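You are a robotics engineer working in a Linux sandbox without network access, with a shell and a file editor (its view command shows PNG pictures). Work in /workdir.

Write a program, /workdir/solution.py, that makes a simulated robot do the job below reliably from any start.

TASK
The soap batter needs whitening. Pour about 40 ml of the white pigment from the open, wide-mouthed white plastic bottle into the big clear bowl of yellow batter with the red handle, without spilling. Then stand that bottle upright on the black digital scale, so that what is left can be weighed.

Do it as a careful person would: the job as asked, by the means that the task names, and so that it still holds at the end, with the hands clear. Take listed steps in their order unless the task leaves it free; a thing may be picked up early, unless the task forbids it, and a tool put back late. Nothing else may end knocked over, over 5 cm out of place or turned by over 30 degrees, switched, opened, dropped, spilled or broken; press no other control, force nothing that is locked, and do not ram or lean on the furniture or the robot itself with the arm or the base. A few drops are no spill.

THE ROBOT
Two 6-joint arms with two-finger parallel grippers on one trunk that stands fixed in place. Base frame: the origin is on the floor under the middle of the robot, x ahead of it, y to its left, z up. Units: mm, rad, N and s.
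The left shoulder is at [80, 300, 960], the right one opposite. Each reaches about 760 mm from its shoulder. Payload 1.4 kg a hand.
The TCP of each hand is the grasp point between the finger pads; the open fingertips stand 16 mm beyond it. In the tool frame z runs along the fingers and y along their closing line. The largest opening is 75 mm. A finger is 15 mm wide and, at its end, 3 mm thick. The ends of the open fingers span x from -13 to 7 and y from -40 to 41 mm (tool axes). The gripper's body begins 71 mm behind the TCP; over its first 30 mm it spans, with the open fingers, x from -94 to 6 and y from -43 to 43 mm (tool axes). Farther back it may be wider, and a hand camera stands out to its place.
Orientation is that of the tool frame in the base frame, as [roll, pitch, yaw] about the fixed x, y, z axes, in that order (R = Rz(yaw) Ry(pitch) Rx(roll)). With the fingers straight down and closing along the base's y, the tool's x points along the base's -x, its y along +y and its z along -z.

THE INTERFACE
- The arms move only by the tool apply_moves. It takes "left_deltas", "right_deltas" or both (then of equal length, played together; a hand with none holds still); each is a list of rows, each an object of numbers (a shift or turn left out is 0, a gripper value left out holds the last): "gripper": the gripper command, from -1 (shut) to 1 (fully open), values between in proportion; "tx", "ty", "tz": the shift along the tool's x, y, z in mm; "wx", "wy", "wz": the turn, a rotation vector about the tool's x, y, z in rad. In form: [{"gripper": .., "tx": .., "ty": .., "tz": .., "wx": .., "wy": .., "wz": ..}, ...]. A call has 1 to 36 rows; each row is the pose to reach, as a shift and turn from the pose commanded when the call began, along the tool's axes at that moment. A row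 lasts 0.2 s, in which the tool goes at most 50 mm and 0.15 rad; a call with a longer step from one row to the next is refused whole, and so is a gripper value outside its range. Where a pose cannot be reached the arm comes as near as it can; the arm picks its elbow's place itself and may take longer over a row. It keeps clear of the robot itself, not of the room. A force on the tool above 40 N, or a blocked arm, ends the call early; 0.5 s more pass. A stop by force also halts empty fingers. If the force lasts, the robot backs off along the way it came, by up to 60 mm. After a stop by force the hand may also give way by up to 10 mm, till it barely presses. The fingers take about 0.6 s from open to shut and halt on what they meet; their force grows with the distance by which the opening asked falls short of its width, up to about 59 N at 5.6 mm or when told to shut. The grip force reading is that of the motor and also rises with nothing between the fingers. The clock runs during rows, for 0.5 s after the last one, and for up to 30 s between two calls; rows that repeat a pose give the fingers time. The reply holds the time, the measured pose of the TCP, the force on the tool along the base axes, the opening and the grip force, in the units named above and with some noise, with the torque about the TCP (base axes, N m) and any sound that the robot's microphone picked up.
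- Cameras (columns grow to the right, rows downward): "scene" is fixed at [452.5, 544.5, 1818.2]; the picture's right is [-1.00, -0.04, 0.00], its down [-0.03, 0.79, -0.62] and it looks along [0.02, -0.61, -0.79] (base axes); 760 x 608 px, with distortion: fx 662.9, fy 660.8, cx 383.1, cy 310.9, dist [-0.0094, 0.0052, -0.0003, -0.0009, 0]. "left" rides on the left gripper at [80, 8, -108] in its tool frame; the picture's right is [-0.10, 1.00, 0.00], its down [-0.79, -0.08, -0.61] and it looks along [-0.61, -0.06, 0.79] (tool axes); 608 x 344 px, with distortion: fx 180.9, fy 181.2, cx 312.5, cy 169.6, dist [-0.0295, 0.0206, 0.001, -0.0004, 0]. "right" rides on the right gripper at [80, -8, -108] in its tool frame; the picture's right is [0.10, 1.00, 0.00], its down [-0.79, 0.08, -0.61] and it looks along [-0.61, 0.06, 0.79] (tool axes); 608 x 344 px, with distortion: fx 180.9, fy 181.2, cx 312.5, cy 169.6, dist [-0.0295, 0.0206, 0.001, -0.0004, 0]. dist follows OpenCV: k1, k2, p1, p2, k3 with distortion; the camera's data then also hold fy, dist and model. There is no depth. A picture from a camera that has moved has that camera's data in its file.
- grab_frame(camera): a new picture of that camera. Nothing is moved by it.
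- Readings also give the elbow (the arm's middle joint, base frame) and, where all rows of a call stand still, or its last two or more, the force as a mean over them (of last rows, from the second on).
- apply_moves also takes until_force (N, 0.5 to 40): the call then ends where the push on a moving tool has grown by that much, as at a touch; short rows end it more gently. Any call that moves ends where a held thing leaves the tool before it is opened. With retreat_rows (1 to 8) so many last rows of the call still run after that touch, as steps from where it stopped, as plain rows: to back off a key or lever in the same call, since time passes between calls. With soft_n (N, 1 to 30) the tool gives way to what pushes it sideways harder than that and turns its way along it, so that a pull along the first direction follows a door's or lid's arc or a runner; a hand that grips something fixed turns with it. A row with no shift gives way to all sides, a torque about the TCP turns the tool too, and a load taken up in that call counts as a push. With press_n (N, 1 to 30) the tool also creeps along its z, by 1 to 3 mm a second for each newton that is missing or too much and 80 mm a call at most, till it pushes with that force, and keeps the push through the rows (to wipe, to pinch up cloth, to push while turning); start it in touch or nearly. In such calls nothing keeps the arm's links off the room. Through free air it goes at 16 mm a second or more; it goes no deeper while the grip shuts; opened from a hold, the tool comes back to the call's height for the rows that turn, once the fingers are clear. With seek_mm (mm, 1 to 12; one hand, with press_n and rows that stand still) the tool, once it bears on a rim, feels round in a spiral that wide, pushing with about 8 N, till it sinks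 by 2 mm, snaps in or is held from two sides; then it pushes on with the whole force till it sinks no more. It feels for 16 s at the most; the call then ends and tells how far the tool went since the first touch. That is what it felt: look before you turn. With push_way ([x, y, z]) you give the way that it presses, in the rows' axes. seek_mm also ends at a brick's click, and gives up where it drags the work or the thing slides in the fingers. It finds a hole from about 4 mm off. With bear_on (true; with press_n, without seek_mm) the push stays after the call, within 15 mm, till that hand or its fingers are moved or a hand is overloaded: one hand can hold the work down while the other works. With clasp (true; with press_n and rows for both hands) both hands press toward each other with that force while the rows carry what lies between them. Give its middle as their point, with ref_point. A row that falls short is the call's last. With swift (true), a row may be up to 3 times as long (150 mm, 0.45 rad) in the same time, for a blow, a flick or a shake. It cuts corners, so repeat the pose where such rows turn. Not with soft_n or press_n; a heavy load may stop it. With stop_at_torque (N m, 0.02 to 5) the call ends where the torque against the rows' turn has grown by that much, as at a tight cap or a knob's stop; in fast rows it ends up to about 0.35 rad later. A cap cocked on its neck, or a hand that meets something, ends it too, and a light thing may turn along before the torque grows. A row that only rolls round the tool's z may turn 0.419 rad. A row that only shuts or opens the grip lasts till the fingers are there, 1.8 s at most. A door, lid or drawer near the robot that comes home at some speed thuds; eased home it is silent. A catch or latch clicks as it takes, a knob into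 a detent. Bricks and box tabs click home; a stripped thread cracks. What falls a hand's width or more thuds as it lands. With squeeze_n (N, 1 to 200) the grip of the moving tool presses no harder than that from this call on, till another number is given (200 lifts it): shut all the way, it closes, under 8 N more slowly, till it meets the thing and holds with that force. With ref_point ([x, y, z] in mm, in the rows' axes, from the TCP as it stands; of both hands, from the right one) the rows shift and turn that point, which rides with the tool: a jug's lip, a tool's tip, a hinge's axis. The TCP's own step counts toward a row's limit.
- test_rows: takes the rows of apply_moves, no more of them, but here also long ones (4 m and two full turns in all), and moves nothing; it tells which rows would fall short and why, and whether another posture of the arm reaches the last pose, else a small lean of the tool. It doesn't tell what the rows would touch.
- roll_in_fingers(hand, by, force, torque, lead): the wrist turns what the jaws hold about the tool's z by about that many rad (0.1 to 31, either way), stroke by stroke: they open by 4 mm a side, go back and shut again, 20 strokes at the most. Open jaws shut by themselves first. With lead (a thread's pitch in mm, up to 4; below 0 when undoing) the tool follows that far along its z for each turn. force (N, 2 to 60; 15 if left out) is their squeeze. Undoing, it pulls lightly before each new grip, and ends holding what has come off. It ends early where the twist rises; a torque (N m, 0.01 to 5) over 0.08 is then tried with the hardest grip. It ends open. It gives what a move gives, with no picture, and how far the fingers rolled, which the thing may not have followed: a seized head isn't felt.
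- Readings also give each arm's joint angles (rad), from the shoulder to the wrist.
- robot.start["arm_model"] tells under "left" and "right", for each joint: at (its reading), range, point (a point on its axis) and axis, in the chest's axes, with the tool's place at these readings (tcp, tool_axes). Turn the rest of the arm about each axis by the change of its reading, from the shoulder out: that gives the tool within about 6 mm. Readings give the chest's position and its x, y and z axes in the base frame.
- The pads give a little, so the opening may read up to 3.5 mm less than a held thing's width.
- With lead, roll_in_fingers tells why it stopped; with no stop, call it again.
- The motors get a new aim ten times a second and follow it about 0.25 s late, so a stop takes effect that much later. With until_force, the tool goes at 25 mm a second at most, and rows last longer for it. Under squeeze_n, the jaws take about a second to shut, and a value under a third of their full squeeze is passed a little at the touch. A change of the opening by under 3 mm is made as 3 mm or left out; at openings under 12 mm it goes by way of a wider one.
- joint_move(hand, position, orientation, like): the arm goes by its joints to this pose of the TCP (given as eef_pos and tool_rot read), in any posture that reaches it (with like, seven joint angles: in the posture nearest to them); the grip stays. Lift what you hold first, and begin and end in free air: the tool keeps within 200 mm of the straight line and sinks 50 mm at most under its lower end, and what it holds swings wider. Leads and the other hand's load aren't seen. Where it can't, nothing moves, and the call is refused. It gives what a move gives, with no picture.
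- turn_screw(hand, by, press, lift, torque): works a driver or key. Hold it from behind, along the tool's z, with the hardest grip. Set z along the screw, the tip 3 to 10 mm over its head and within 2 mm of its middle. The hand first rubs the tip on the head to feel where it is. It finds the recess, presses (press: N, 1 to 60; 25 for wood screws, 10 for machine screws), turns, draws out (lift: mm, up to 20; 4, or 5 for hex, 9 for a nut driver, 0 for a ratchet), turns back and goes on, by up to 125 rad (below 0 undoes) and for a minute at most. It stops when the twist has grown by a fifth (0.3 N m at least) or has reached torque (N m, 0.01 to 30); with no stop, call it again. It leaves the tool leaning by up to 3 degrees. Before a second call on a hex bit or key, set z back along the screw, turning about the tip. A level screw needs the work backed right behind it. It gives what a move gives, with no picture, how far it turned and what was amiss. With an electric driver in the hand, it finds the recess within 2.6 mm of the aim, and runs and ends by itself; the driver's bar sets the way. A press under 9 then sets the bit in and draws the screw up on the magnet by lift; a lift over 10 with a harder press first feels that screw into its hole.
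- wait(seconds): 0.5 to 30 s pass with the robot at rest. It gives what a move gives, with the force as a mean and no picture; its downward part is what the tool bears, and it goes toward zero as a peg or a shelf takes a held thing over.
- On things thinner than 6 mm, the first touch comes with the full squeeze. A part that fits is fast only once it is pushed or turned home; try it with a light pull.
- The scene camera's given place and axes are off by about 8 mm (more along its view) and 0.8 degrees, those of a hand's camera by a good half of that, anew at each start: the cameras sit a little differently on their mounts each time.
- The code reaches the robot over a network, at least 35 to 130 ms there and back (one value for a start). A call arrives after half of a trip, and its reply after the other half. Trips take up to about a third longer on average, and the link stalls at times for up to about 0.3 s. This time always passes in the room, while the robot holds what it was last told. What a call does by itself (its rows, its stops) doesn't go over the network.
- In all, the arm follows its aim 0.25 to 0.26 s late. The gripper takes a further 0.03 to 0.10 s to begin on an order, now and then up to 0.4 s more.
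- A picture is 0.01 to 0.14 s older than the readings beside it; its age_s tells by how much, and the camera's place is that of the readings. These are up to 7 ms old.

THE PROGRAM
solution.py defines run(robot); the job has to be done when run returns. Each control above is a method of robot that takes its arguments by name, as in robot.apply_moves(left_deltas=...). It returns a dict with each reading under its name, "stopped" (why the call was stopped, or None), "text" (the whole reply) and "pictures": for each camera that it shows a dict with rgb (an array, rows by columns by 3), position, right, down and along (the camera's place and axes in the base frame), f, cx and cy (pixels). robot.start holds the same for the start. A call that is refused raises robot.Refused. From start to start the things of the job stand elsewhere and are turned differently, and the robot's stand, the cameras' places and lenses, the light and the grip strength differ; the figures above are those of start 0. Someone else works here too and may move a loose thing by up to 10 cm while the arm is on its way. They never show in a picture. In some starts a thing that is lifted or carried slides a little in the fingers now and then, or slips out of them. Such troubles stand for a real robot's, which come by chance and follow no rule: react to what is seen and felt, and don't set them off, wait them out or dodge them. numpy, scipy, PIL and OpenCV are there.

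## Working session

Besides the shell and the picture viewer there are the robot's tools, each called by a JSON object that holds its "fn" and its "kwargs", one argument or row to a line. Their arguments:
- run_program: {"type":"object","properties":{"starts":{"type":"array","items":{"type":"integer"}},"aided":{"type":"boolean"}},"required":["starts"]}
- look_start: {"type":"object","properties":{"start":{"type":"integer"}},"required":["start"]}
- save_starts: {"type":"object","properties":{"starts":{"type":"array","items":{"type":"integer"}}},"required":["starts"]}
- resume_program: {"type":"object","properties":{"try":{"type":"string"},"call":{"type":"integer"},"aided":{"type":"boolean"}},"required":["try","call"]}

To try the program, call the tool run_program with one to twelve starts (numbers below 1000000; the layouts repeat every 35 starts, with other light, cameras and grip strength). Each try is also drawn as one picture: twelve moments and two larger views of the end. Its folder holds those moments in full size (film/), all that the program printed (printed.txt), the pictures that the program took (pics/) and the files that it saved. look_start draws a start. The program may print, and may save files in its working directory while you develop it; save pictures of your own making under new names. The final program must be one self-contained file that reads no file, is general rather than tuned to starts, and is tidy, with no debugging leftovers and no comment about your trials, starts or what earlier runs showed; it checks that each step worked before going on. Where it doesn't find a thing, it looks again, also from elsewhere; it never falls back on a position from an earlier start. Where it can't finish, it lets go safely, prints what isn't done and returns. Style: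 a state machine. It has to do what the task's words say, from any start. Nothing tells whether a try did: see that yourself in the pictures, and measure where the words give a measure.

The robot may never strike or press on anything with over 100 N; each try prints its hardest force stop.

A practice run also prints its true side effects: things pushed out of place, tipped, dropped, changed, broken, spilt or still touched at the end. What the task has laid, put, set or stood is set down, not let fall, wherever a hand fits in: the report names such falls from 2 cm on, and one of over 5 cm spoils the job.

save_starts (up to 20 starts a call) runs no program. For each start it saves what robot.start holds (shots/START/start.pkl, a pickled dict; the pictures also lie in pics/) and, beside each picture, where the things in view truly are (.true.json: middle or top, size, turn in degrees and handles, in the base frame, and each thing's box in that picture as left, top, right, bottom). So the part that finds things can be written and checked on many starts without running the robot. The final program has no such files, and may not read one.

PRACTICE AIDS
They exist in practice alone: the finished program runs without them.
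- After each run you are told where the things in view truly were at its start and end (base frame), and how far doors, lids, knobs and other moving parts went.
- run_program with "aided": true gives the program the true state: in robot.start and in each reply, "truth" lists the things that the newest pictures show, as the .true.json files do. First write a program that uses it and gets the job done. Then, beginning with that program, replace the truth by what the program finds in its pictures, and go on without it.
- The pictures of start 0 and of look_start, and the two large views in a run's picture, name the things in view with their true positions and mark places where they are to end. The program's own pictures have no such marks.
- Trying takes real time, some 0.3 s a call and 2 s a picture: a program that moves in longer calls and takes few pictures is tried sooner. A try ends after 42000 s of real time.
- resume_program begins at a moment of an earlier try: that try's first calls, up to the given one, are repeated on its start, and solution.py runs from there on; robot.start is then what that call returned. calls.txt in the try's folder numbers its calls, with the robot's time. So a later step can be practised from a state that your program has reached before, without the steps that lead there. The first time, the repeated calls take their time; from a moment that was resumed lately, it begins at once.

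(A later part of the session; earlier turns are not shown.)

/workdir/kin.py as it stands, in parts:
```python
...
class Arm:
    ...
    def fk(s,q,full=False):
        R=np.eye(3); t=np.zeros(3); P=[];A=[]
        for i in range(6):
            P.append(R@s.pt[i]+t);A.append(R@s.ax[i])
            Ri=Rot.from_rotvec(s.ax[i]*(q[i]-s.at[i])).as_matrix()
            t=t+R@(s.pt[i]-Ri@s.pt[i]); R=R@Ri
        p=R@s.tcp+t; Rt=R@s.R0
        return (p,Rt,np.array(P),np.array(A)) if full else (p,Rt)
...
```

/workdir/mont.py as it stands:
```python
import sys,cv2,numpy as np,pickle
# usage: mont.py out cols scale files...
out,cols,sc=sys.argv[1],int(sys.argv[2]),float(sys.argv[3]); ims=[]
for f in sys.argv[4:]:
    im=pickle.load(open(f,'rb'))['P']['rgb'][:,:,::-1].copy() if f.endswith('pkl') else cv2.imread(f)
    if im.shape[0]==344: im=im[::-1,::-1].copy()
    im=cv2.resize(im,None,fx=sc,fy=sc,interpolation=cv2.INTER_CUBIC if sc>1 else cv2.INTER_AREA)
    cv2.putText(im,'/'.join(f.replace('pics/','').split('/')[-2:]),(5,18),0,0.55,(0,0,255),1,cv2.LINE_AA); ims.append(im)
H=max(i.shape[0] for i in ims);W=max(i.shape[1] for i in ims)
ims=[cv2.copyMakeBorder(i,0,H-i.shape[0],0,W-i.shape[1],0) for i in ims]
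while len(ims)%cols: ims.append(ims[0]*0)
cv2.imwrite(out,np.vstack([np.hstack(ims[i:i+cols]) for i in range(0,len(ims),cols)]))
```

```bash
cd /workdir; cut -c1-260 runs/004_start0/printed.txt | head -24; cat > t1.py <<'E'
import pickle,glob,numpy as np
from kin import *
np.set_printoptions(precision=2,suppress=True,linewidth=200)
s=pickle.load(open('shots/0/start.pkl','rb'))
a=Arm(s['arm_model']['left'],np.array(s['chest position']))
for f in sorted(glob.glob('runs/00[234]*/[abcd]*.pkl'))[::3]:
    L=pickle.load(open(f,'rb'))['last']
    q=np.array(L['left_joint angles'])[a.idx]; p,R=a.fk(q)
    print(f,p-L['left_eef_pos'],np.degrees(Rot.from_matrix(R@Rot.from_euler('xyz',L['left_tool_rot']).as_matrix().T).as_rotvec()))
E
python3 t1.py; python3 mont.py pics/m.png 3 1 runs/004_start0/{c0,c30,c50,c58,c61,c64,c70,c73,d7}.pkl
```

```text
up t=32.7 p=[ 621.6  179.4 1150.5] dp=[ -1.7  -2.3 -47.4] dR=[ 1.72  7.57 -0.4 ] F=[-1.6, -0.4, -6.9] op=65.2 ff=21.9 q=[0.213, 0.501, 0.0, 0.89, 0.628, 1.573, -0.002] stop=None
over t=37.6 p=[ 568.8  -43.  1163.2] dp=[ 20.06 140.91 -16.8 ] dR=[ 2.7   2.13 11.15] F=[-0.3, 0.7, -1.9] op=65.2 ff=21.9 q=[0.607, 0.819, 0.0, 0.321, 0.834, 1.632, 0.021] stop=None
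30 t=39.8 p=[ 569.3  -45.5 1151. ] dp=[ 10.18 231.99  23.96] dR=[-48.4   26.39  21.21] F=[-0.6, 1.2, -4.7] op=65.2 ff=22.8 q=[0.618, 0.817, 0.0, 0.36, 0.822, 1.646, -0.007] stop=None
50 t=42.2 p=[ 569.8  -46.6 1139.1] dp=[-11.06 306.62  71.77] dR=[-132.61   64.28   24.42] F=[5.9, -3.3, -0.1] op=65.2 ff=21.9 q=[0.625, 0.822, 0.0, 0.379, 0.826, 1.662, -0.045] stop=None
58 t=46.2 p=[ 567.3  -42.2 1149.6] dp=[-24.38 346.28  99.31] dR=[146.01 -69.29 -12.05] F=[-0.5, 0.1, -4.1] op=65.2 ff=21.9 q=[0.634, 0.822, 0.0, 0.342, 0.85, 1.691, -0.113] stop=None
{'name': 'titanium dioxide bottle', 'centre': [567.0, -37.0, 1119.0], 'size': [69.0, 69.0, 150.0], 'yaw': 79.0, 'tilt': 9, 'foot_top_z': [1038.0, 1200.0]} 0
61 t=54.3 p=[ 567.4  -35.4 1155.3] dp=[-37.91 392.37 129.61] dR=[105.05 -49.     1.65] F=[1.2, -0.7, -0.1] op=65.2 ff=22.4 q=[0.641, 0.845, 0.0, 0.276, 0.894, 1.724, -0.201] stop=None
{'name': 'titanium dioxide bottle', 'centre': [567.0, -29.0, 1124.0], 'size': [69.0, 69.0, 150.0], 'yaw': 79.0, 'tilt': 15, 'foot_top_z': [1041.0, 1208.0]} 0
64 t=62.7 p=[ 570.   -32.2 1142.3] dp=[-48.23 440.72 130.95] dR=[ 67.64 -29.33  11.34] F=[-2.9, 1.5, -5.1] op=65.2 ff=22.3 q=[0.651, 0.84, 0.0, 0.328, 0.883, 1.763, -0.305] stop=None
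{'name': 'titanium dioxide bottle', 'centre': [570.0, -24.0, 1113.0], 'size': [69.0, 69.0, 150.0], 'yaw': 77.0, 'tilt': 21, 'foot_top_z': [1029.0, 1198.0]} 0
67 t=72.0 p=[ 574.7  -33.5 1131.1] dp=[-54.06 488.57 131.33] dR=[ 36.05 -12.97  18.34] F=[-0.8, 0.8, -3.5] op=64.4 ff=22.2 q=[0.677, 0.855, 0.0, 0.356, 0.857, 1.836, -0.469] stop=None
{'name': 'titanium dioxide bottle', 'centre': [576.0, -21.0, 1101.0], 'size': [69.0, 69.0, 150.0], 'yaw': 69.0, 'tilt': 31, 'foot_top_z': [1016.0, 1185.0]} 0
70 t=80.4 p=[ 578.5  -40.8 1110.4] dp=[-56.39 529.25 106.95] dR=[11.43  5.03 23.71] F=[3.1, -1.1, -4.7] op=64.4 ff=21.8 q=[0.705, 0.958, 0.0, 0.239, 0.911, 1.894, -0.599] stop=None
{'name': 'titanium dioxide bottle', 'centre': [581.0, -26.0, 1105.0], 'size': [69.0, 69.0, 150.0], 'yaw': 67.0, 'tilt': 39, 'foot_top_z': [1022.0, 1188.0]} 0
73 t=89.7 p=[ 580.3  -45.3 1130.9] dp=[-55.52 564.2   99.92] dR=[-10.85  20.61  27.45] F=[-2.4, 2.5, -3.2] op=64.4 ff=21.6 q=[0.73, 0.92, 0.0, 0.304, 0.826, 1.953, -0.742] stop=None
{'name': 'titanium dioxide bottle', 'centre': [584.0, -29.0, 1105.0], 'size': [69.0, 69.0, 150.0], 'yaw': 65.0, 'tilt': 47, 'foot_top_z': [1026.0, 1183.0]} 0
50 t=95.6 p=[ 590.1  -71.8 1104.7] dp=[-44.36 612.13  91.72] dR=[-6.39 33.84 24.47] F=[1.7, -1.8, -3.8] op=64.4 ff=21.7 q=[0.777, 1.035, 0.0, 0.255, 0.724, 2.058, -0.803] stop=None
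over t=98.3 p=[ 589.7  -71.7 1113.8] dp=[ 16.19 687.43  18.32] dR=[82.76 -4.96 -7.69] F=[3.0, -1.1, -4.3] op=64.4 ff=21.6 q=[0.778, 1.028, 0.0, 0.248, 0.7, 2.084, -0.744] stop=None
up t=100.8 p=[ 587.9  -75.3 1120.4] dp=[-44.01 178.83 -57.78] dR=[-159.98    5.47   69.62] F=[2.0, -0.9, -5.0] op=64.4 ff=22.4 q=[0.785, 1.026, 0.0, 0.243, 0.686, 2.091, -0.721] stop=None
STOP time_s: 106.0
left_eef_pos: [567.9, -148.6, 1106.3]
left_tool_rot: [1.571, 1.003, 1.525]
left_wrist_force: [-0.9, -0.7, -2.6]
left_moment: [-0.13, -0.11, 0.09]
runs/002_start0/a_far.pkl [0.12 0.26 0.36] [-0.07 -0.06 -0.02]
runs/002_start0/a_near.pkl [ 0.39  0.46 -0.07] [ 0.01 -0.03  0.06]
runs/002_start0/a_near_s.pkl [ 0.39  0.46 -0.07] [ 0.01 -0.03  0.06]
runs/003_start0/b2.pkl [ 0.36  0.54 -0.43] [0.01 0.03 0.1 ]
runs/003_start0/b5.pkl [-0.04  0.6   0.18] [-0.01  0.03 -0.04]
runs/003_start0/b7s.pkl [-0.02  0.09 -0.85] [ 0.01  0.09 -0.04]
runs/004_start0/c30.pkl [-0.17 -0.72 -0.64] [ 0.07  0.03 -0.09]
runs/004_start0/c58w.pkl [0.06 0.2  0.05] [-0.06  0.05  0.01]
runs/004_start0/c64.pkl [ 0.13 -0.17 -0.67] [0.08 0.03 0.04]
runs/004_start0/c67w.pkl [ 0.26  0.27 -0.92] [0.07 0.06 0.04]
runs/004_start0/c73.pkl [-0.15  0.08 -0.4 ] [ 0.06  0.11 -0.07]
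runs/004_start0/d50.pkl [-0.37 -0.67 -0.59] [0.05 0.02 0.05]
```

View /workdir/pics/m.png

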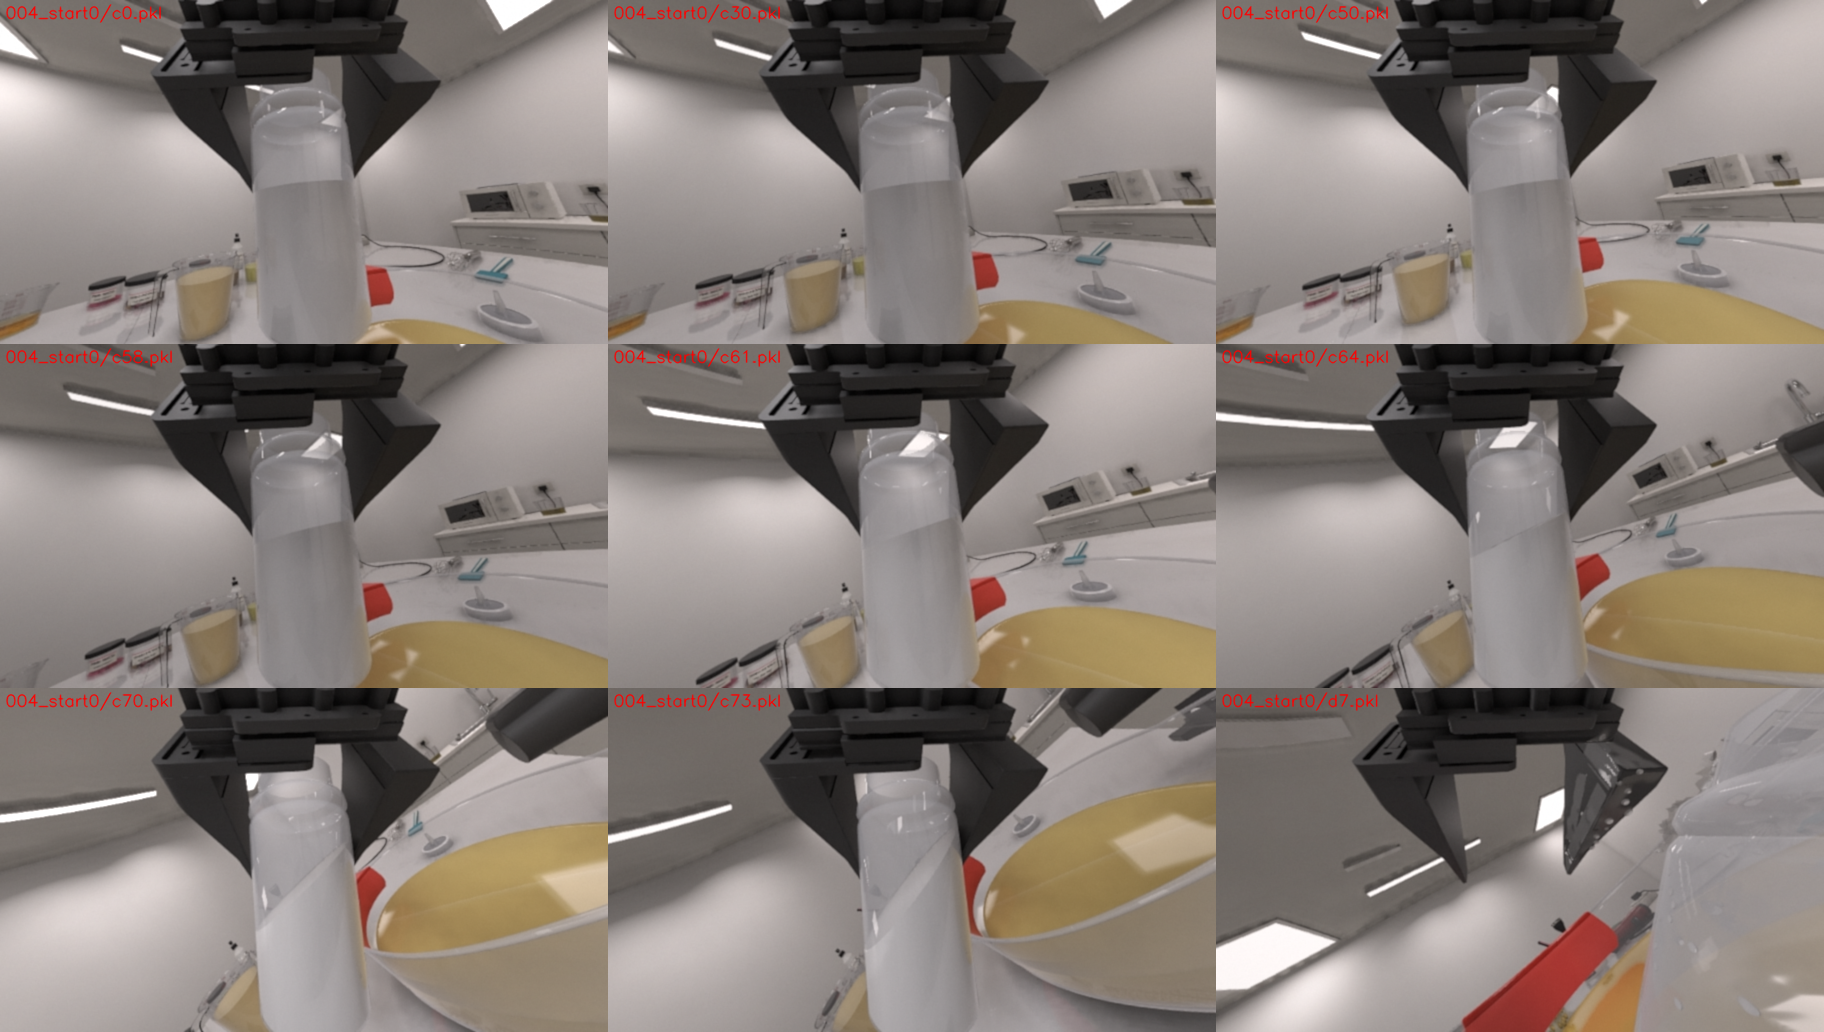

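```bash
cd /workdir; cat > dev/base.py <<'E'
import numpy as np, cv2, pickle, json
from scipy.spatial.transform import Rotation as Rot
np.set_printoptions(precision=3,suppress=True,linewidth=200)
UP=np.array([0,0,1.])
def tool(az,pitch):
    z=np.array([np.cos(az)*np.cos(pitch),np.sin(az)*np.cos(pitch),-np.sin(pitch)])
    y=np.array([-np.sin(az),np.cos(az),0]); return np.c_[np.cross(y,z),y,z]
def rv(v): return cv2.Rodrigues(np.asarray(v,float))[0]
def log(R): return Rot.from_matrix(R).as_rotvec()
class Arm:
    def __init__(s, m, chest):
        idx=[i for i,r in enumerate(m['range']) if r[1]>r[0]]
        s.idx=idx
        s.at=np.array(m['at'])[idx]; s.rng=np.array(m['range'])[idx]
        s.pt=np.array(m['point'])[idx]+chest; ax=np.array(m['axis'])[idx]; s.ax=ax/np.linalg.norm(ax,axis=1)[:,None]
        s.tcp=np.array(m['tcp'])+chest; s.R0=Rot.from_matrix(np.array(m['tool_axes']).T).as_matrix()
    def fk(s,q,full=False):
        R=np.eye(3); t=np.zeros(3); P=[];A=[]
        for i in range(6):
            P.append(R@s.pt[i]+t);A.append(R@s.ax[i])
            Ri=rv(s.ax[i]*(q[i]-s.at[i]))
            t=t+R@(s.pt[i]-Ri@s.pt[i]); R=R@Ri
        p=R@s.tcp+t; Rt=R@s.R0
        return (p,Rt,np.array(P),np.array(A)) if full else (p,Rt)
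    def ik(s,p,R,q0,it=60):
        q=np.array(q0,float); lo=s.rng[:,0]+0.05; hi=s.rng[:,1]-0.05; lo[2]=0.25
        for k in range(it):
            pp,RR,P,A=s.fk(q,True)
            e=np.r_[p-pp,200*log(R@RR.T)]
            if np.linalg.norm(e)<0.01: break
            J=np.vstack([np.cross(A,pp-P).T,200*A.T])
            dq=np.linalg.solve(J.T@J+25*np.eye(6),J.T@e)
            dq*=min(1,0.4/np.abs(dq).max())
            q=np.clip(q+dq,lo,hi)
        return q,np.linalg.norm(e)
K=np.array([80,80,80,10,10,10.])
class Bot:
    def __init__(s,robot,model=None):
        s.r=robot; s.last=robot.start; s.truth={}; s.L=[]
        s.take(robot.start)
        m=model or robot.start['arm_model']
        s.arm={h:Arm(m[h],np.array([0,0,960.])) for h in('left','right')}
        s.aim={h:s.q(h) for h in s.arm}; s.goal={h:s.q(h) for h in s.arm}
        s.load={h:0. for h in s.arm}; s.com={h:np.zeros(3) for h in s.arm}
    def take(s,o):
        s.last={**s.last,**o}
        for t in o.get('truth') or []: s.truth[t['name']]=t
        return o
    def pose(s,h):
        return np.array(s.last[h+'_eef_pos'],float),Rot.from_euler('xyz',s.last[h+'_tool_rot']).as_matrix()
    def q(s,h):
        a=s.arm[h]; q0=np.array(s.last[h+'_joint angles'])[a.idx]
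        q,e=a.ik(*s.pose(h),q0); return q if e<0.5 else q0
    def sag(s,h,q):
        p,R,P,A=s.arm[h].fk(q,True)
        return np.cross(A,p+R@s.com[h]-P)[:,2]*s.load[h]/1000/K
    def show(s,h,tag):
        p,R=s.pose(h); cp,cR=s.arm[h].fk(s.goal[h])
        print(f"{tag} t={s.last['time_s']:.1f} p={p} dp={np.round(p-cp,1)} dR={np.round(np.degrees(log(R@cR.T)),1)} dq={np.round(1000*(s.aim[h]-s.q(h)),1)} op={s.last[h+'_opening']} ff={s.last[h+'_finger_force']} {s.last['stopped'] or ''}")
    def rows(s,h,qs,grip=None,**kw):
        a=s.arm[h]
        for i in range(0,len(qs),36):
            cp,cR=a.fk(s.aim[h]); rows=[]
            for q in qs[i:i+36]:
                aim=q+s.sag(h,q); p,R=a.fk(aim)
                r=dict(zip(('tx','ty','tz','wx','wy','wz'),map(float,np.r_[cR.T@(p-cp),log(cR.T@R)])))
                if grip is not None: r['gripper']=grip
                rows.append(r)
            o=s.take(s.r.apply_moves(**{h+'_deltas':rows},**kw))
            s.aim[h]=aim; s.goal[h]=q
            s.L.append(dict(h=h,aim=aim,q=s.q(h),load=s.load[h],last={k:v for k,v in s.last.items() if k not in('pictures','arm_model')}))
            if o['stopped'] or 'out of reach' in o['text']: print('STOP',o['text']); raise SystemExit
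        return o
    def goq(s,h,q,v=30,w=0.1,grip=None,hold=0,**kw):
        a=s.arm[h]; q0=s.goal[h]; p0,R0=a.fk(q0); p,R=a.fk(q)
        n=max(1,int(np.ceil(1.5*max(np.linalg.norm(p-p0)/v,np.linalg.norm(log(R@R0.T))/w,np.abs(q-q0).max()/0.25))))
        u=np.arange(1,n+1)/n; u=u*u*(3-2*u)
        return s.rows(h,[q0+(q-q0)*x for x in u]+[q]*hold,grip,**kw)
    def go(s,h,p,R,v=30,w=0.1,grip=None,hold=0,**kw):
        a=s.arm[h]; q=s.goal[h]; cp,cR=a.fk(q); p=np.array(p,float); d=log(R@cR.T)
        n=max(1,int(np.ceil(1.5*max(np.linalg.norm(p-cp)/v,np.linalg.norm(d)/w))))
        u=np.arange(1,n+1)/n; u=u*u*(3-2*u); qs=[]
        for x in u:
            q,e=a.ik(cp+(p-cp)*x,rv(d*x)@cR,q); qs.append(q)
        if e>1: print('UNREACHABLE',p,e,q); raise SystemExit
        return s.rows(h,qs+[q]*hold,grip,**kw)
    def pic(s,c,tag=None):
        o=s.take(s.r.grab_frame(camera=c)); P=o['pictures'][c]
        if tag:
            pickle.dump(dict(P=P,last={k:v for k,v in s.last.items() if k not in('pictures',)},truth=s.truth),open(f'{tag}.pkl','wb'))
        return P
E
cat > dev/e4.py <<'E'
def weigh(b,h,tag,n=2):
    q=b.goal[h].copy(); out=[]
    for i in range(n):
        r=[]
        for sg in (1,-1):
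            dq=np.zeros(6); dq[3]=sg*0.05
            b.rows(h,[q+dq*x for x in (0.5,1,1,0.8,0.6,0.4,0.2,0,0)])
            r.append((b.aim[h]-b.q(h))[3]*1000)
            r.append(b.pose(h)[0][2])
        out.append(r)
        print('weigh',tag,np.round(r,1),round((r[0]+r[2])/2,2),b.last[h+'_moment'],b.last[h+'_wrist_force'])
def run(robot):
    try: run2(robot)
    except SystemExit: pass
def run2(robot):
    b=Bot(robot); h='left'
    B=np.array(b.truth['titanium dioxide bottle']['centre'])
    S=np.array(b.truth['digital scale pan']['top'])
    def azof(P): return np.arctan2(P[1]-300,P[0]-60)
    az=azof(B); d=np.array([np.cos(az),np.sin(az),0])
    for hh in ('left','right'):
        p,R=b.pose(hh); b.go(hh,p+[0,0,110],R)
    b.go('right',[400,-360,1090],tool(0.9,0.8))
    PIT=np.radians(25)
    Rg=tool(az,PIT)
    G=np.array([B[0],B[1],1003.])
    b.go(h,G-200*d+[0,0,60],Rg); b.show(h,'far')
    weigh(b,h,'empty',3)
    b.go(h,G-100*d,Rg); b.show(h,'mid')
    b.go(h,G+3*d,Rg,v=10); b.show(h,'at')
    b.go(h,G+3*d,Rg,grip=-1,hold=5,squeeze_n=40); b.show(h,'shut')
    b.load[h]=3.4; b.com[h]=Rg.T@np.array([0,0,-55.])
    b.go(h,G+[0,0,60],Rg,v=10); b.show(h,'lift'); b.pic(h,'b5')
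    weigh(b,h,'full',3)
    lip=np.array([545,-130,1125.])
    az=azof(lip+[0,60,0])
    R0=tool(az,PIT); d=np.array([np.cos(az),np.sin(az),0]); side=np.array([np.sin(az),-np.cos(az),0])
    def pose(t):
        Rt=rv(d*np.radians(t)); return lip-Rt@(np.array([0,0,50.])+25*side),Rt@R0
    b.go(h,G+[0,0,140],tool(azof(B),0.2)); b.show(h,'high')
    p,R=pose(50); b.go(h,p+[0,0,10],R,w=0.07); b.show(h,'50');b.pic(h,'c50');b.pic('right','r50')
    weigh(b,h,'50',3)
    for t in (58,61,63,65,67,69,71):
        p,R=pose(t); b.go(h,p,R,w=0.02); b.show(h,str(t));b.pic(h,f'c{t}'); print(b.truth['titanium dioxide bottle'],b.last['text'].count('sound'))
        b.pic('right',f'r{t}')
        b.take(robot.wait(seconds=3)); b.pic('right',f'r{t}w')
    b.pic('scene','s71')
    p,R=pose(50); b.go(h,p+[0,0,10],R,w=0.07); b.show(h,'50');b.pic(h,'d50');b.pic('right','rd50')
    weigh(b,h,'50',3)
    b.go(h,G+[0,0,140],tool(azof(B),0.2),w=0.07); b.show(h,'high')
    b.go(h,G+[0,0,60],Rg,v=10); b.show(h,'lift'); b.pic(h,'d5')
    weigh(b,h,'less',3)
    Rs=tool(azof(S),PIT); GS=np.array([S[0],S[1],1021.])
    b.go(h,GS+[0,0,25],Rs,v=20); b.show(h,'over'); b.pic(h,'d6')
    b.go(h,GS+[0,0,0],Rs,v=5); b.show(h,'down')
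    for l in (2.5,1.7,0.8,0): b.load[h]=l; b.goq(h,b.goal[h]); b.show(h,'unload')
    b.go(h,GS+[0,0,0],Rs,grip=1,hold=5); b.show(h,'open'); b.pic(h,'d7'); b.pic('scene','d7s')
    pickle.dump(b.L,open('log.pkl','wb'))
E
cat dev/base.py dev/e4.py > solution.py
```

```text
(no output)
```

{"fn": "run_program", "kwargs": {
  "starts": [0],
  "aided": true
}}

```text
start 0: the program ran to its end; ended at 53 s after 22 calls; force stops 0; side effects: spilled 4 ml or g; white bottle was dropped, not set down; something was spilt; picture: runs/005_start0/film.png
truly, at the start (base frame, mm): titanium dioxide bottle middle [618.0, 43.0, 975.0], turned 89.0 degrees; batter bowl middle [556.0, -149.0, 965.0], turned -174.0 degrees; digital scale pan top [618.0, 180.0, 918.0], turned -90.0 degrees; digital scale tare button middle [514.0, 125.0, 919.0], slid to -0.0 (shut 0.0, open 2.0); digital scale middle [600.0, 180.0, 909.0], turned -90.0 degrees; nozzle cap middle [600.0, -450.0, 926.0], turned -90.0 degrees
truly, at the end (base frame, mm): titanium dioxide bottle middle [665.0, 18.0, 975.0], turned 82.0 degrees; batter bowl middle [556.0, -149.0, 965.0], turned -174.0 degrees; digital scale pan top [618.0, 180.0, 918.0], turned -90.0 degrees; nozzle cap middle [600.0, -450.0, 926.0], turned -90.0 degrees; digital scale tare button middle [514.0, 125.0, 919.0], slid to -0.0 (shut 0.0, open 2.0); digital scale middle [600.0, 180.0, 909.0], turned -90.0 degrees; large measuring jug middle [951.0, -9.0, 967.0], turned -66.0 degrees
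truly, parts that move: digital scale tare button slides from 0 (shut) to 2 (open) mm: -0 at the start, -0 to -0 on the way, -0 at the end
far t=12.1 p=[ 436.   127.3 1064.7] dp=[-0.3  0.6  1.7] dR=[-0.3  0.1  0.3] dq=[ 1.5  2.4  5.2 -8.  -0.6 -6.2] op=74.9 ff=0.1 
weigh empty [  -4.  1063.2    1.2 1064.2] -1.38 [0.0, 0.02, 0.01] [1.9, -1.8, 1.3]
weigh empty [  -8.7 1062.6   14.7 1067.1] 3.04 [-0.05, -0.04, 0.02] [2.4, 0.3, 0.5]
weigh empty [  -3.3 1063.1    9.9 1065.2] 3.3 [-0.01, -0.05, -0.02] [-1.1, 0.5, -0.2]
mid t=28.1 p=[ 522.8   87.1 1001.7] dp=[-4.4  2.3 -1.3] dR=[0.3 0.4 0.1] dq=[ -0.4  13.9 -15.4  -7.   -2.2   1.1] op=74.9 ff=0.0 
at t=31.9 p=[ 619.9   41.7 1008. ] dp=[-0.8 -0.   5. ] dR=[-0.2 -0.7  0. ] dq=[-1.3 11.8 -8.7  9.5 -2.3  1.5] op=74.9 ff=0.1 
shut t=34.0 p=[ 620.1   41.9 1008.3] dp=[-0.6  0.2  5.3] dR=[-0.1 -0.6  0. ] dq=[-0.8 10.6 -4.   4.  -1.8  1.7] op=64.4 ff=31.7 
lift t=36.6 p=[ 618.1   43.5 1066. ] dp=[0.1 0.5 3. ] dR=[-0.3 -0.8 -0.1] dq=[  1.2 -15.1 -34.8 -47.8   2.    2.5] op=61.6 ff=33.8 
weigh full [ -67.4 1066.4  -44.1 1070.5] -55.74 [-0.05, -0.07, -0.03] [1.3, 0.1, -2.3]
weigh full [ -68.5 1063.6  -49.5 1067.1] -58.97 [-0.02, -0.06, 0.02] [0.0, 0.6, -3.1]
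weigh full [ -68.5 1063.5  -56.  1066.6] -62.29 [-0.07, -0.14, -0.02] [-6.2, 3.4, -7.5]
STOP time_s: 53.1
left_eef_pos: [619.9, 41.2, 1180.4]
left_tool_rot: [3.117, 1.478, 2.685]
left_wrist_force: [-1.4, 1.2, -1.8]
left_moment: [-0.03, -0.11, -0.05]
left_opening: 32.4
left_finger_force: 0.1
left_joint angles: [0.433, 0.447, 0.0, 1.171, 0.045, 1.573, -0.002]
left_elbow: [182.1, 244.1, 1197.9]
right_eef_pos: [399.6, -360.2, 1089.9]
right_tool_rot: [-3.14, 0.764, -2.243]
right_wrist_force: [0.5, -0.2, 0.5]
right_moment: [0.0, 0.01, 0.01]
right_opening: 74.9
right_finger_force: 0.1
right_joint angles: [-0.412, 0.154, 0.0, 1.288, 1.456, 0.838, -1.215]
right_elbow: [115.0, -323.8, 1221.1]
left joints allow a turn about the tool's z of: [1.92, -1.92]
chest position: [-0.0, 0.1, 959.9]
chest axes: [[1.0, 0.0, 0.0], [0.0, 1.0, 0.0], [0.0, 0.0, 1.0]]
stopped in row 5 (left hand): the held thing left the tool; the commanded pose is now the measured one
```

```bash
cd /workdir; python3 - <<'E'
import pickle,cv2,numpy as np,glob
ims=[]
for f in ['runs/003_start0/b5.pkl','runs/005_start0/b5.pkl']:
    d=pickle.load(open(f,'rb')); print(d['truth']['titanium dioxide bottle'],d['last']['left_eef_pos'])
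    ims.append(cv2.resize(d['P']['rgb'][::-1,::-1,::-1][:,150:450],None,fx=2,fy=2,interpolation=cv2.INTER_CUBIC))
fs=sorted(glob.glob('runs/005_start0/film/*')); print(fs)
for f in fs[7:11:2]:
    im=cv2.imread(f); ims.append(cv2.resize(im[200:430,200:400],(600,688),interpolation=cv2.INTER_CUBIC))
cv2.imwrite('pics/m.png',np.hstack(ims))
E
```

```text
{'name': 'titanium dioxide bottle', 'centre': [606.0, 49.0, 1001.0], 'size': [69.0, 69.0, 150.0], 'yaw': 88.0, 'tilt': 3, 'foot_top_z': [924.0, 1079.0]} [609.6, 47.3, 1035.2]
{'name': 'titanium dioxide bottle', 'centre': [611.0, 46.0, 992.0], 'size': [69.0, 69.0, 150.0], 'yaw': 83.0, 'tilt': 0, 'foot_top_z': [917.0, 1067.0]} [618.1, 43.5, 1066.0]
['runs/005_start0/film/00_0s.png', 'runs/005_start0/film/01_8s.png', 'runs/005_start0/film/02_14s.png', 'runs/005_start0/film/03_14s.png', 'runs/005_start0/film/04_22s.png', 'runs/005_start0/film/05_28s.png', 'runs/005_start0/film/06_34s.png', 'runs/005_start0/film/07_39s.png', 'runs/005_start0/film/08_46s.png', 'runs/005_start0/film/09_46s.png', 'runs/005_start0/film/10_53s.png', 'runs/005_start0/film/11_53s.png']
```

View /workdir/pics/m.png

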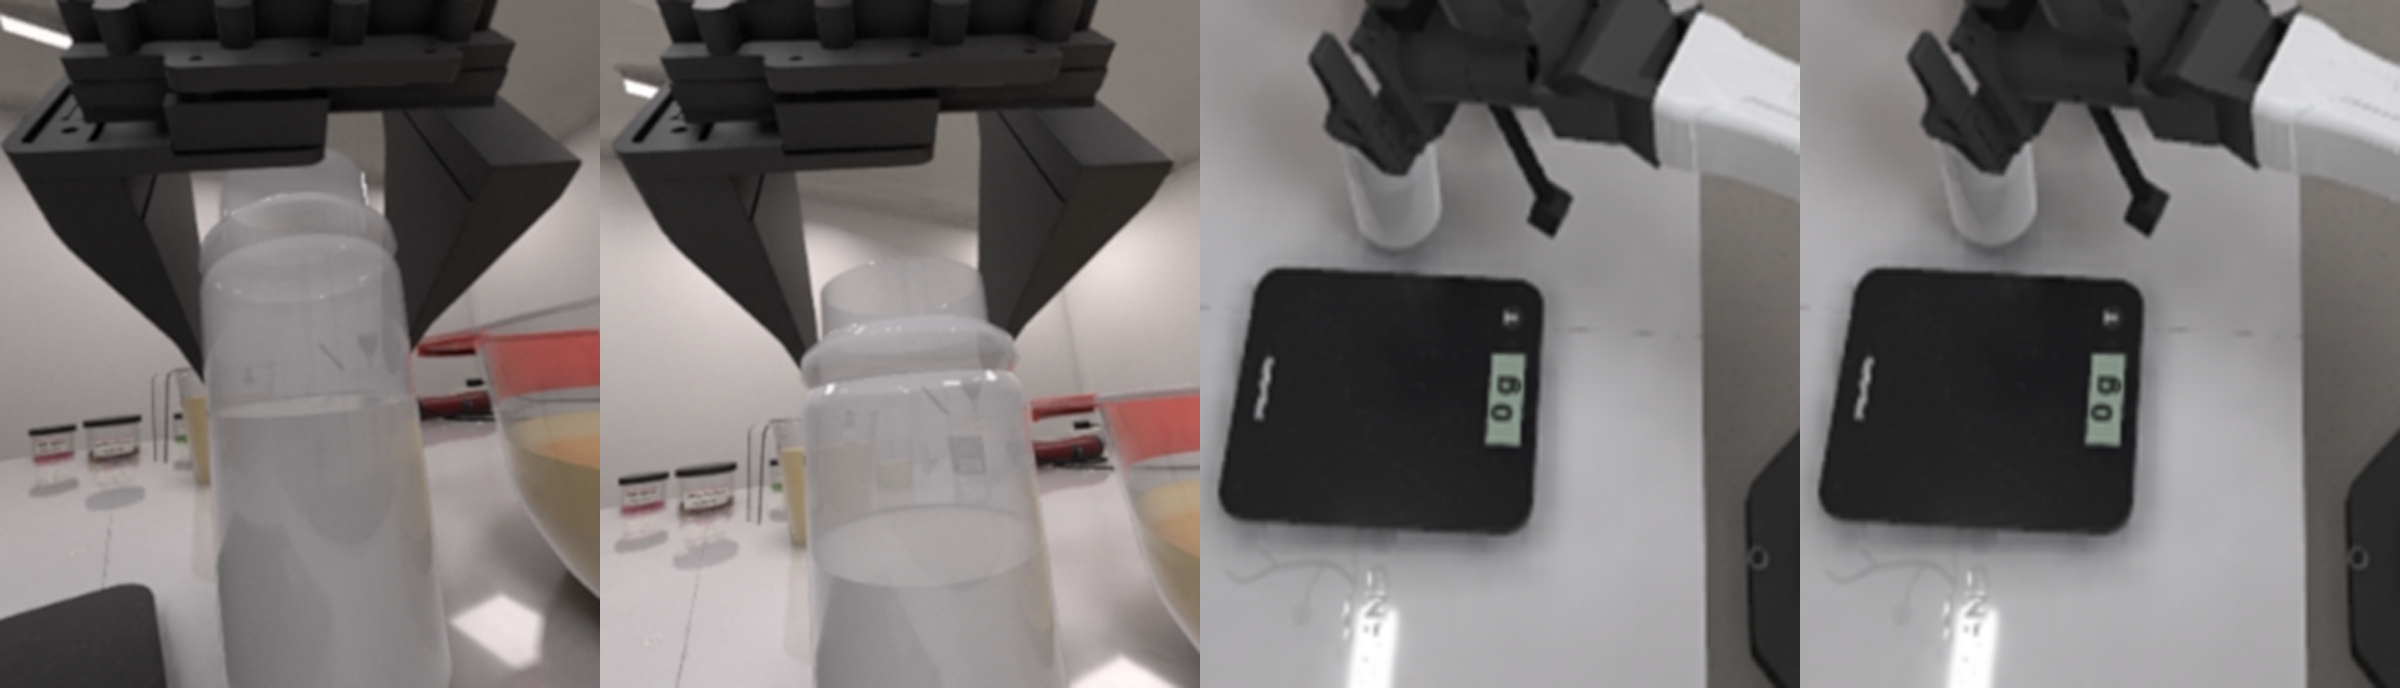

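```bash
cd /workdir; cat runs/005_start0/calls.txt | tr '\n' ';'; cat > dev/e5.py <<'E'
def run(robot):
    try: run2(robot)
    except SystemExit: pass
def run2(robot):
    b=Bot(robot); h='left'
    B=np.array(b.truth['titanium dioxide bottle']['centre'])
    def azof(P): return np.arctan2(P[1]-300,P[0]-60)
    az=azof(B); d=np.array([np.cos(az),np.sin(az),0])
    p,R=b.pose(h); b.go(h,p+[0,0,110],R)
    Rg=tool(az,np.radians(25))
    G=np.array([B[0],B[1],1003.])
    b.go(h,G-200*d+[0,0,60],Rg)
    b.go(h,G-100*d,Rg); b.show(h,'mid')
    for sq,dep in ((40,3),(25,3),(200,3),(40,15),(200,15),(15,15)):
        b.go(h,G+dep*d,Rg,v=10)
        b.go(h,G+dep*d,Rg,grip=-1,hold=5,squeeze_n=sq); b.show(h,f'shut {sq} {dep}')
        b.load[h]=3.4; b.com[h]=Rg.T@np.array([0,0,-55.])
        b.go(h,G+dep*d+[0,0,25],Rg,v=10); b.show(h,'lift'); b.pic(h); print(b.truth['titanium dioxide bottle'])
        b.take(robot.wait(seconds=10)); b.pic(h); print(b.truth['titanium dioxide bottle'])
        b.go(h,G+dep*d,Rg,v=5)
        for l in (2.2,1.1,0): b.load[h]=l; b.goq(h,b.goal[h])
        b.goq(h,b.goal[h],grip=1,hold=4)
E
cat dev/base.py dev/e5.py > solution.py
```

```text
1 1.8 s apply_moves;2 3.6 s apply_moves;3 7.7 s apply_moves;4 12.1 s apply_moves;5 14.5 s apply_moves;6 16.9 s apply_moves;7 19.2 s apply_moves;8 21.6 s apply_moves;9 24.0 s apply_moves;10 26.3 s apply_moves;11 28.1 s apply_moves;12 31.9 s apply_moves;13 34.0 s apply_moves;14 36.6 s apply_moves;15 36.7 s grab_frame;16 39.1 s apply_moves;17 41.4 s apply_moves;18 43.8 s apply_moves;19 46.2 s apply_moves;20 48.5 s apply_moves;21 50.9 s apply_moves;22 53.1 s apply_moves;
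```

{"fn": "run_program", "kwargs": {
  "starts": [0],
  "aided": true
}}

```text
start 0: the program ran to its end; ended at 139 s after 69 calls; force stops 0; side effects: none; picture: runs/006_start0/film.png
truly, at the start (base frame, mm): titanium dioxide bottle middle [618.0, 43.0, 975.0], turned 89.0 degrees; batter bowl middle [556.0, -149.0, 965.0], turned -174.0 degrees; digital scale pan top [618.0, 180.0, 918.0], turned -90.0 degrees; digital scale tare button middle [514.0, 125.0, 919.0], slid to -0.0 (shut 0.0, open 2.0); digital scale middle [600.0, 180.0, 909.0], turned -90.0 degrees; nozzle cap middle [600.0, -450.0, 926.0], turned -90.0 degrees
truly, at the end (base frame, mm): titanium dioxide bottle middle [620.0, 41.0, 975.0], turned 87.0 degrees; batter bowl middle [556.0, -149.0, 965.0], turned -174.0 degrees; digital scale pan top [618.0, 180.0, 918.0], turned -90.0 degrees; digital scale tare button middle [514.0, 125.0, 919.0], slid to -0.0 (shut 0.0, open 2.0); digital scale middle [600.0, 180.0, 909.0], turned -90.0 degrees; large measuring jug middle [951.0, -9.0, 967.0], turned -66.0 degrees; nozzle cap middle [600.0, -450.0, 926.0], turned -90.0 degrees
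truly, parts that move: digital scale tare button slides from 0 (shut) to 2 (open) mm: -0 at the start, -0 to -0 on the way, -0 at the end
: 88.0, 'tilt': 0, 'foot_top_z': [918.0, 1068.0]}
{'name': 'titanium dioxide bottle', 'centre': [618.0, 42.0, 993.0], 'size': [69.0, 69.0, 150.0], 'yaw': 88.0, 'tilt': 0, 'foot_top_z': [918.0, 1069.0]}
shut 200 3 t=56.6 p=[ 620.8   41.3 1008. ] dp=[ 0.1 -0.4  5. ] dR=[-0.4 -0.5 -0.1] dq=[ 0.   6.7  0.8  3.   2.  -1.6] op=63.0 ff=58.4 
lift t=58.0 p=[ 621.3   41.4 1027.3] dp=[ 0.6 -0.3 -0.7] dR=[-0.3 -0.2 -0.1] dq=[  0.7 -25.2 -26.6 -54.9   2.5  -1.4] op=63.0 ff=58.9 
{'name': 'titanium dioxide bottle', 'centre': [618.0, 42.0, 992.0], 'size': [69.0, 69.0, 150.0], 'yaw': 88.0, 'tilt': 1, 'foot_top_z': [917.0, 1068.0]}
{'name': 'titanium dioxide bottle', 'centre': [619.0, 42.0, 993.0], 'size': [69.0, 69.0, 150.0], 'yaw': 88.0, 'tilt': 0, 'foot_top_z': [918.0, 1069.0]}
shut 40 15 t=78.0 p=[ 630.7   36.3 1008.4] dp=[-0.9 -0.4  5.4] dR=[-0.2 -0.4  0. ] dq=[-1.6  9.8 -1.3 -0.  -1.7 -1.5] op=62.6 ff=32.2 
lift t=79.4 p=[ 631.8   36.5 1029.5] dp=[ 0.2 -0.2  1.5] dR=[-0.3 -0.7  0. ] dq=[ -0.5 -18.9 -34.5 -46.9  -1.2   0.2] op=62.6 ff=32.0 
{'name': 'titanium dioxide bottle', 'centre': [619.0, 42.0, 994.0], 'size': [69.0, 69.0, 150.0], 'yaw': 88.0, 'tilt': 0, 'foot_top_z': [919.0, 1069.0]}
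{'name': 'titanium dioxide bottle', 'centre': [619.0, 42.0, 995.0], 'size': [69.0, 69.0, 150.0], 'yaw': 88.0, 'tilt': 0, 'foot_top_z': [920.0, 1070.0]}
shut 200 15 t=98.8 p=[ 632.    36.4 1008.5] dp=[ 0.4 -0.3  5.5] dR=[-0.1 -0.4  0. ] dq=[-0.5  3.8 10.6 -7.8 -1.2  0.2] op=61.2 ff=57.9 
lift t=100.2 p=[ 632.5   35.2 1030.4] dp=[ 0.9 -1.5  2.4] dR=[-0.2 -0.7 -0.1] dq=[ -1.9 -23.7 -23.9 -51.6  -0.8   1.3] op=61.2 ff=57.3 
{'name': 'titanium dioxide bottle', 'centre': [620.0, 41.0, 995.0], 'size': [69.0, 69.0, 150.0], 'yaw': 88.0, 'tilt': 0, 'foot_top_z': [920.0, 1070.0]}
{'name': 'titanium dioxide bottle', 'centre': [620.0, 41.0, 995.0], 'size': [69.0, 69.0, 150.0], 'yaw': 88.0, 'tilt': 0, 'foot_top_z': [920.0, 1071.0]}
shut 15 15 t=120.2 p=[ 632.4   35.1 1008.5] dp=[ 0.8 -1.6  5.5] dR=[-0.2 -0.7 -0.1] dq=[-2.6  3.   7.1  2.5 -2.5  1.4] op=64.4 ff=8.8 
lift t=121.8 p=[ 632.2   35.3 1026.6] dp=[ 0.6 -1.4 -1.4] dR=[-0.2 -0.6 -0.1] dq=[ -2.  -24.5 -35.4 -42.4  -0.9   1.3] op=64.4 ff=9.1 
{'name': 'titanium dioxide bottle', 'centre': [619.0, 41.0, 991.0], 'size': [69.0, 69.0, 150.0], 'yaw': 87.0, 'tilt': 0, 'foot_top_z': [916.0, 1066.0]}
{'name': 'titanium dioxide bottle', 'centre': [619.0, 41.0, 992.0], 'size': [69.0, 69.0, 150.0], 'yaw': 87.0, 'tilt': 0, 'foot_top_z': [917.0, 1067.0]}
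```

```bash
cd /workdir; sed -e "s/{'name': 'titanium dioxide bottle', //; s/'size.*'yaw/yaw/" runs/006_start0/printed.txt | cut -c1-200
```

```text
mid t=8.0 p=[ 523.3   86.5 1001.8] dp=[-3.9  1.7 -1.2] dR=[-0.2  0.6  0.2] dq=[  0.5  11.5 -12.1  -7.8  -0.   -8.4] op=74.9 ff=0.0 
shut 40 3 t=13.9 p=[ 619.5   41.2 1007.7] dp=[-1.2 -0.5  4.7] dR=[-0.4 -0.5  0.1] dq=[-1.6 11.3 -7.6  6.8 -1.1 -4.4] op=64.4 ff=32.8 
lift t=15.3 p=[ 621.    40.6 1030.5] dp=[ 0.3 -1.1  2.5] dR=[-0.5 -0.6  0.2] dq=[ -2.  -20.8 -26.4 -52.5  -3.3  -5.3] op=64.4 ff=33.3 
'centre': [619.0, 42.0, 996.0], yaw': 89.0, 'tilt': 0, 'foot_top_z': [921.0, 1071.0]}
'centre': [619.0, 42.0, 996.0], yaw': 89.0, 'tilt': 0, 'foot_top_z': [921.0, 1072.0]}
shut 25 3 t=35.4 p=[ 619.8   41.5 1007.6] dp=[-0.9 -0.2  4.6] dR=[-0.3 -0.5  0. ] dq=[-1.1 10.2 -5.4  4.8 -1.1 -2.1] op=65.2 ff=21.9 
lift t=37.0 p=[ 620.7   40.8 1028.2] dp=[-0.  -0.9  0.2] dR=[-0.3 -0.4 -0. ] dq=[ -1.4 -22.  -30.4 -51.3  -0.4  -1.8] op=65.2 ff=22.9 
'centre': [618.0, 42.0, 993.0], yaw': 88.0, 'tilt': 0, 'foot_top_z': [918.0, 1068.0]}
'centre': [618.0, 42.0, 993.0], yaw': 88.0, 'tilt': 0, 'foot_top_z': [918.0, 1069.0]}
shut 200 3 t=56.6 p=[ 620.8   41.3 1008. ] dp=[ 0.1 -0.4  5. ] dR=[-0.4 -0.5 -0.1] dq=[ 0.   6.7  0.8  3.   2.  -1.6] op=63.0 ff=58.4 
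lift t=58.0 p=[ 621.3   41.4 1027.3] dp=[ 0.6 -0.3 -0.7] dR=[-0.3 -0.2 -0.1] dq=[  0.7 -25.2 -26.6 -54.9   2.5  -1.4] op=63.0 ff=58.9 
'centre': [618.0, 42.0, 992.0], yaw': 88.0, 'tilt': 1, 'foot_top_z': [917.0, 1068.0]}
'centre': [619.0, 42.0, 993.0], yaw': 88.0, 'tilt': 0, 'foot_top_z': [918.0, 1069.0]}
shut 40 15 t=78.0 p=[ 630.7   36.3 1008.4] dp=[-0.9 -0.4  5.4] dR=[-0.2 -0.4  0. ] dq=[-1.6  9.8 -1.3 -0.  -1.7 -1.5] op=62.6 ff=32.2 
lift t=79.4 p=[ 631.8   36.5 1029.5] dp=[ 0.2 -0.2  1.5] dR=[-0.3 -0.7  0. ] dq=[ -0.5 -18.9 -34.5 -46.9  -1.2   0.2] op=62.6 ff=32.0 
'centre': [619.0, 42.0, 994.0], yaw': 88.0, 'tilt': 0, 'foot_top_z': [919.0, 1069.0]}
'centre': [619.0, 42.0, 995.0], yaw': 88.0, 'tilt': 0, 'foot_top_z': [920.0, 1070.0]}
shut 200 15 t=98.8 p=[ 632.    36.4 1008.5] dp=[ 0.4 -0.3  5.5] dR=[-0.1 -0.4  0. ] dq=[-0.5  3.8 10.6 -7.8 -1.2  0.2] op=61.2 ff=57.9 
lift t=100.2 p=[ 632.5   35.2 1030.4] dp=[ 0.9 -1.5  2.4] dR=[-0.2 -0.7 -0.1] dq=[ -1.9 -23.7 -23.9 -51.6  -0.8   1.3] op=61.2 ff=57.3 
'centre': [620.0, 41.0, 995.0], yaw': 88.0, 'tilt': 0, 'foot_top_z': [920.0, 1070.0]}
'centre': [620.0, 41.0, 995.0], yaw': 88.0, 'tilt': 0, 'foot_top_z': [920.0, 1071.0]}
shut 15 15 t=120.2 p=[ 632.4   35.1 1008.5] dp=[ 0.8 -1.6  5.5] dR=[-0.2 -0.7 -0.1] dq=[-2.6  3.   7.1  2.5 -2.5  1.4] op=64.4 ff=8.8 
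lift t=121.8 p=[ 632.2   35.3 1026.6] dp=[ 0.6 -1.4 -1.4] dR=[-0.2 -0.6 -0.1] dq=[ -2.  -24.5 -35.4 -42.4  -0.9   1.3] op=64.4 ff=9.1 
'centre': [619.0, 41.0, 991.0], yaw': 87.0, 'tilt': 0, 'foot_top_z': [916.0, 1066.0]}
'centre': [619.0, 41.0, 992.0], yaw': 87.0, 'tilt': 0, 'foot_top_z': [917.0, 1067.0]}
```

```bash
cd /workdir; python3 - <<'E'
s=open('dev/base.py').read()
s=s.replace("""ff={s.last[h+'_finger_force']} {s.last['stopped'] or ''}")""","""ff={s.last[h+'_finger_force']} {s.last['stopped'] or ''}"+s.inhand(h))
    def inhand(s,h):
        t=s.truth.get('titanium dioxide bottle')
        if not t: return ''
        p,R=s.pose(h); return f" in={np.round(R.T@(np.array(t['centre'])-p))} tilt={t['tilt']}\"""")
open('dev/base.py','w').write(s)
s=open('dev/e4.py').read()
s=s.replace("G=np.array([B[0],B[1],1003.])","G=np.array([B[0],B[1],1003.])+10*d").replace("squeeze_n=40","squeeze_n=200").replace("weigh(b,h,'empty',3)","")
s=s.replace("b.last[h+'_wrist_force'])","b.last[h+'_wrist_force'],b.inhand(h))").replace("print(b.truth['titanium dioxide bottle'],b.last['text'].count('sound'))","")
s=s.replace("GS=np.array([S[0],S[1],1021.])","GS=np.array([S[0],S[1],1024.])")
open('dev/e4.py','w').write(s)
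E
cat dev/base.py dev/e4.py > solution.py
```

```text
(no output)
```

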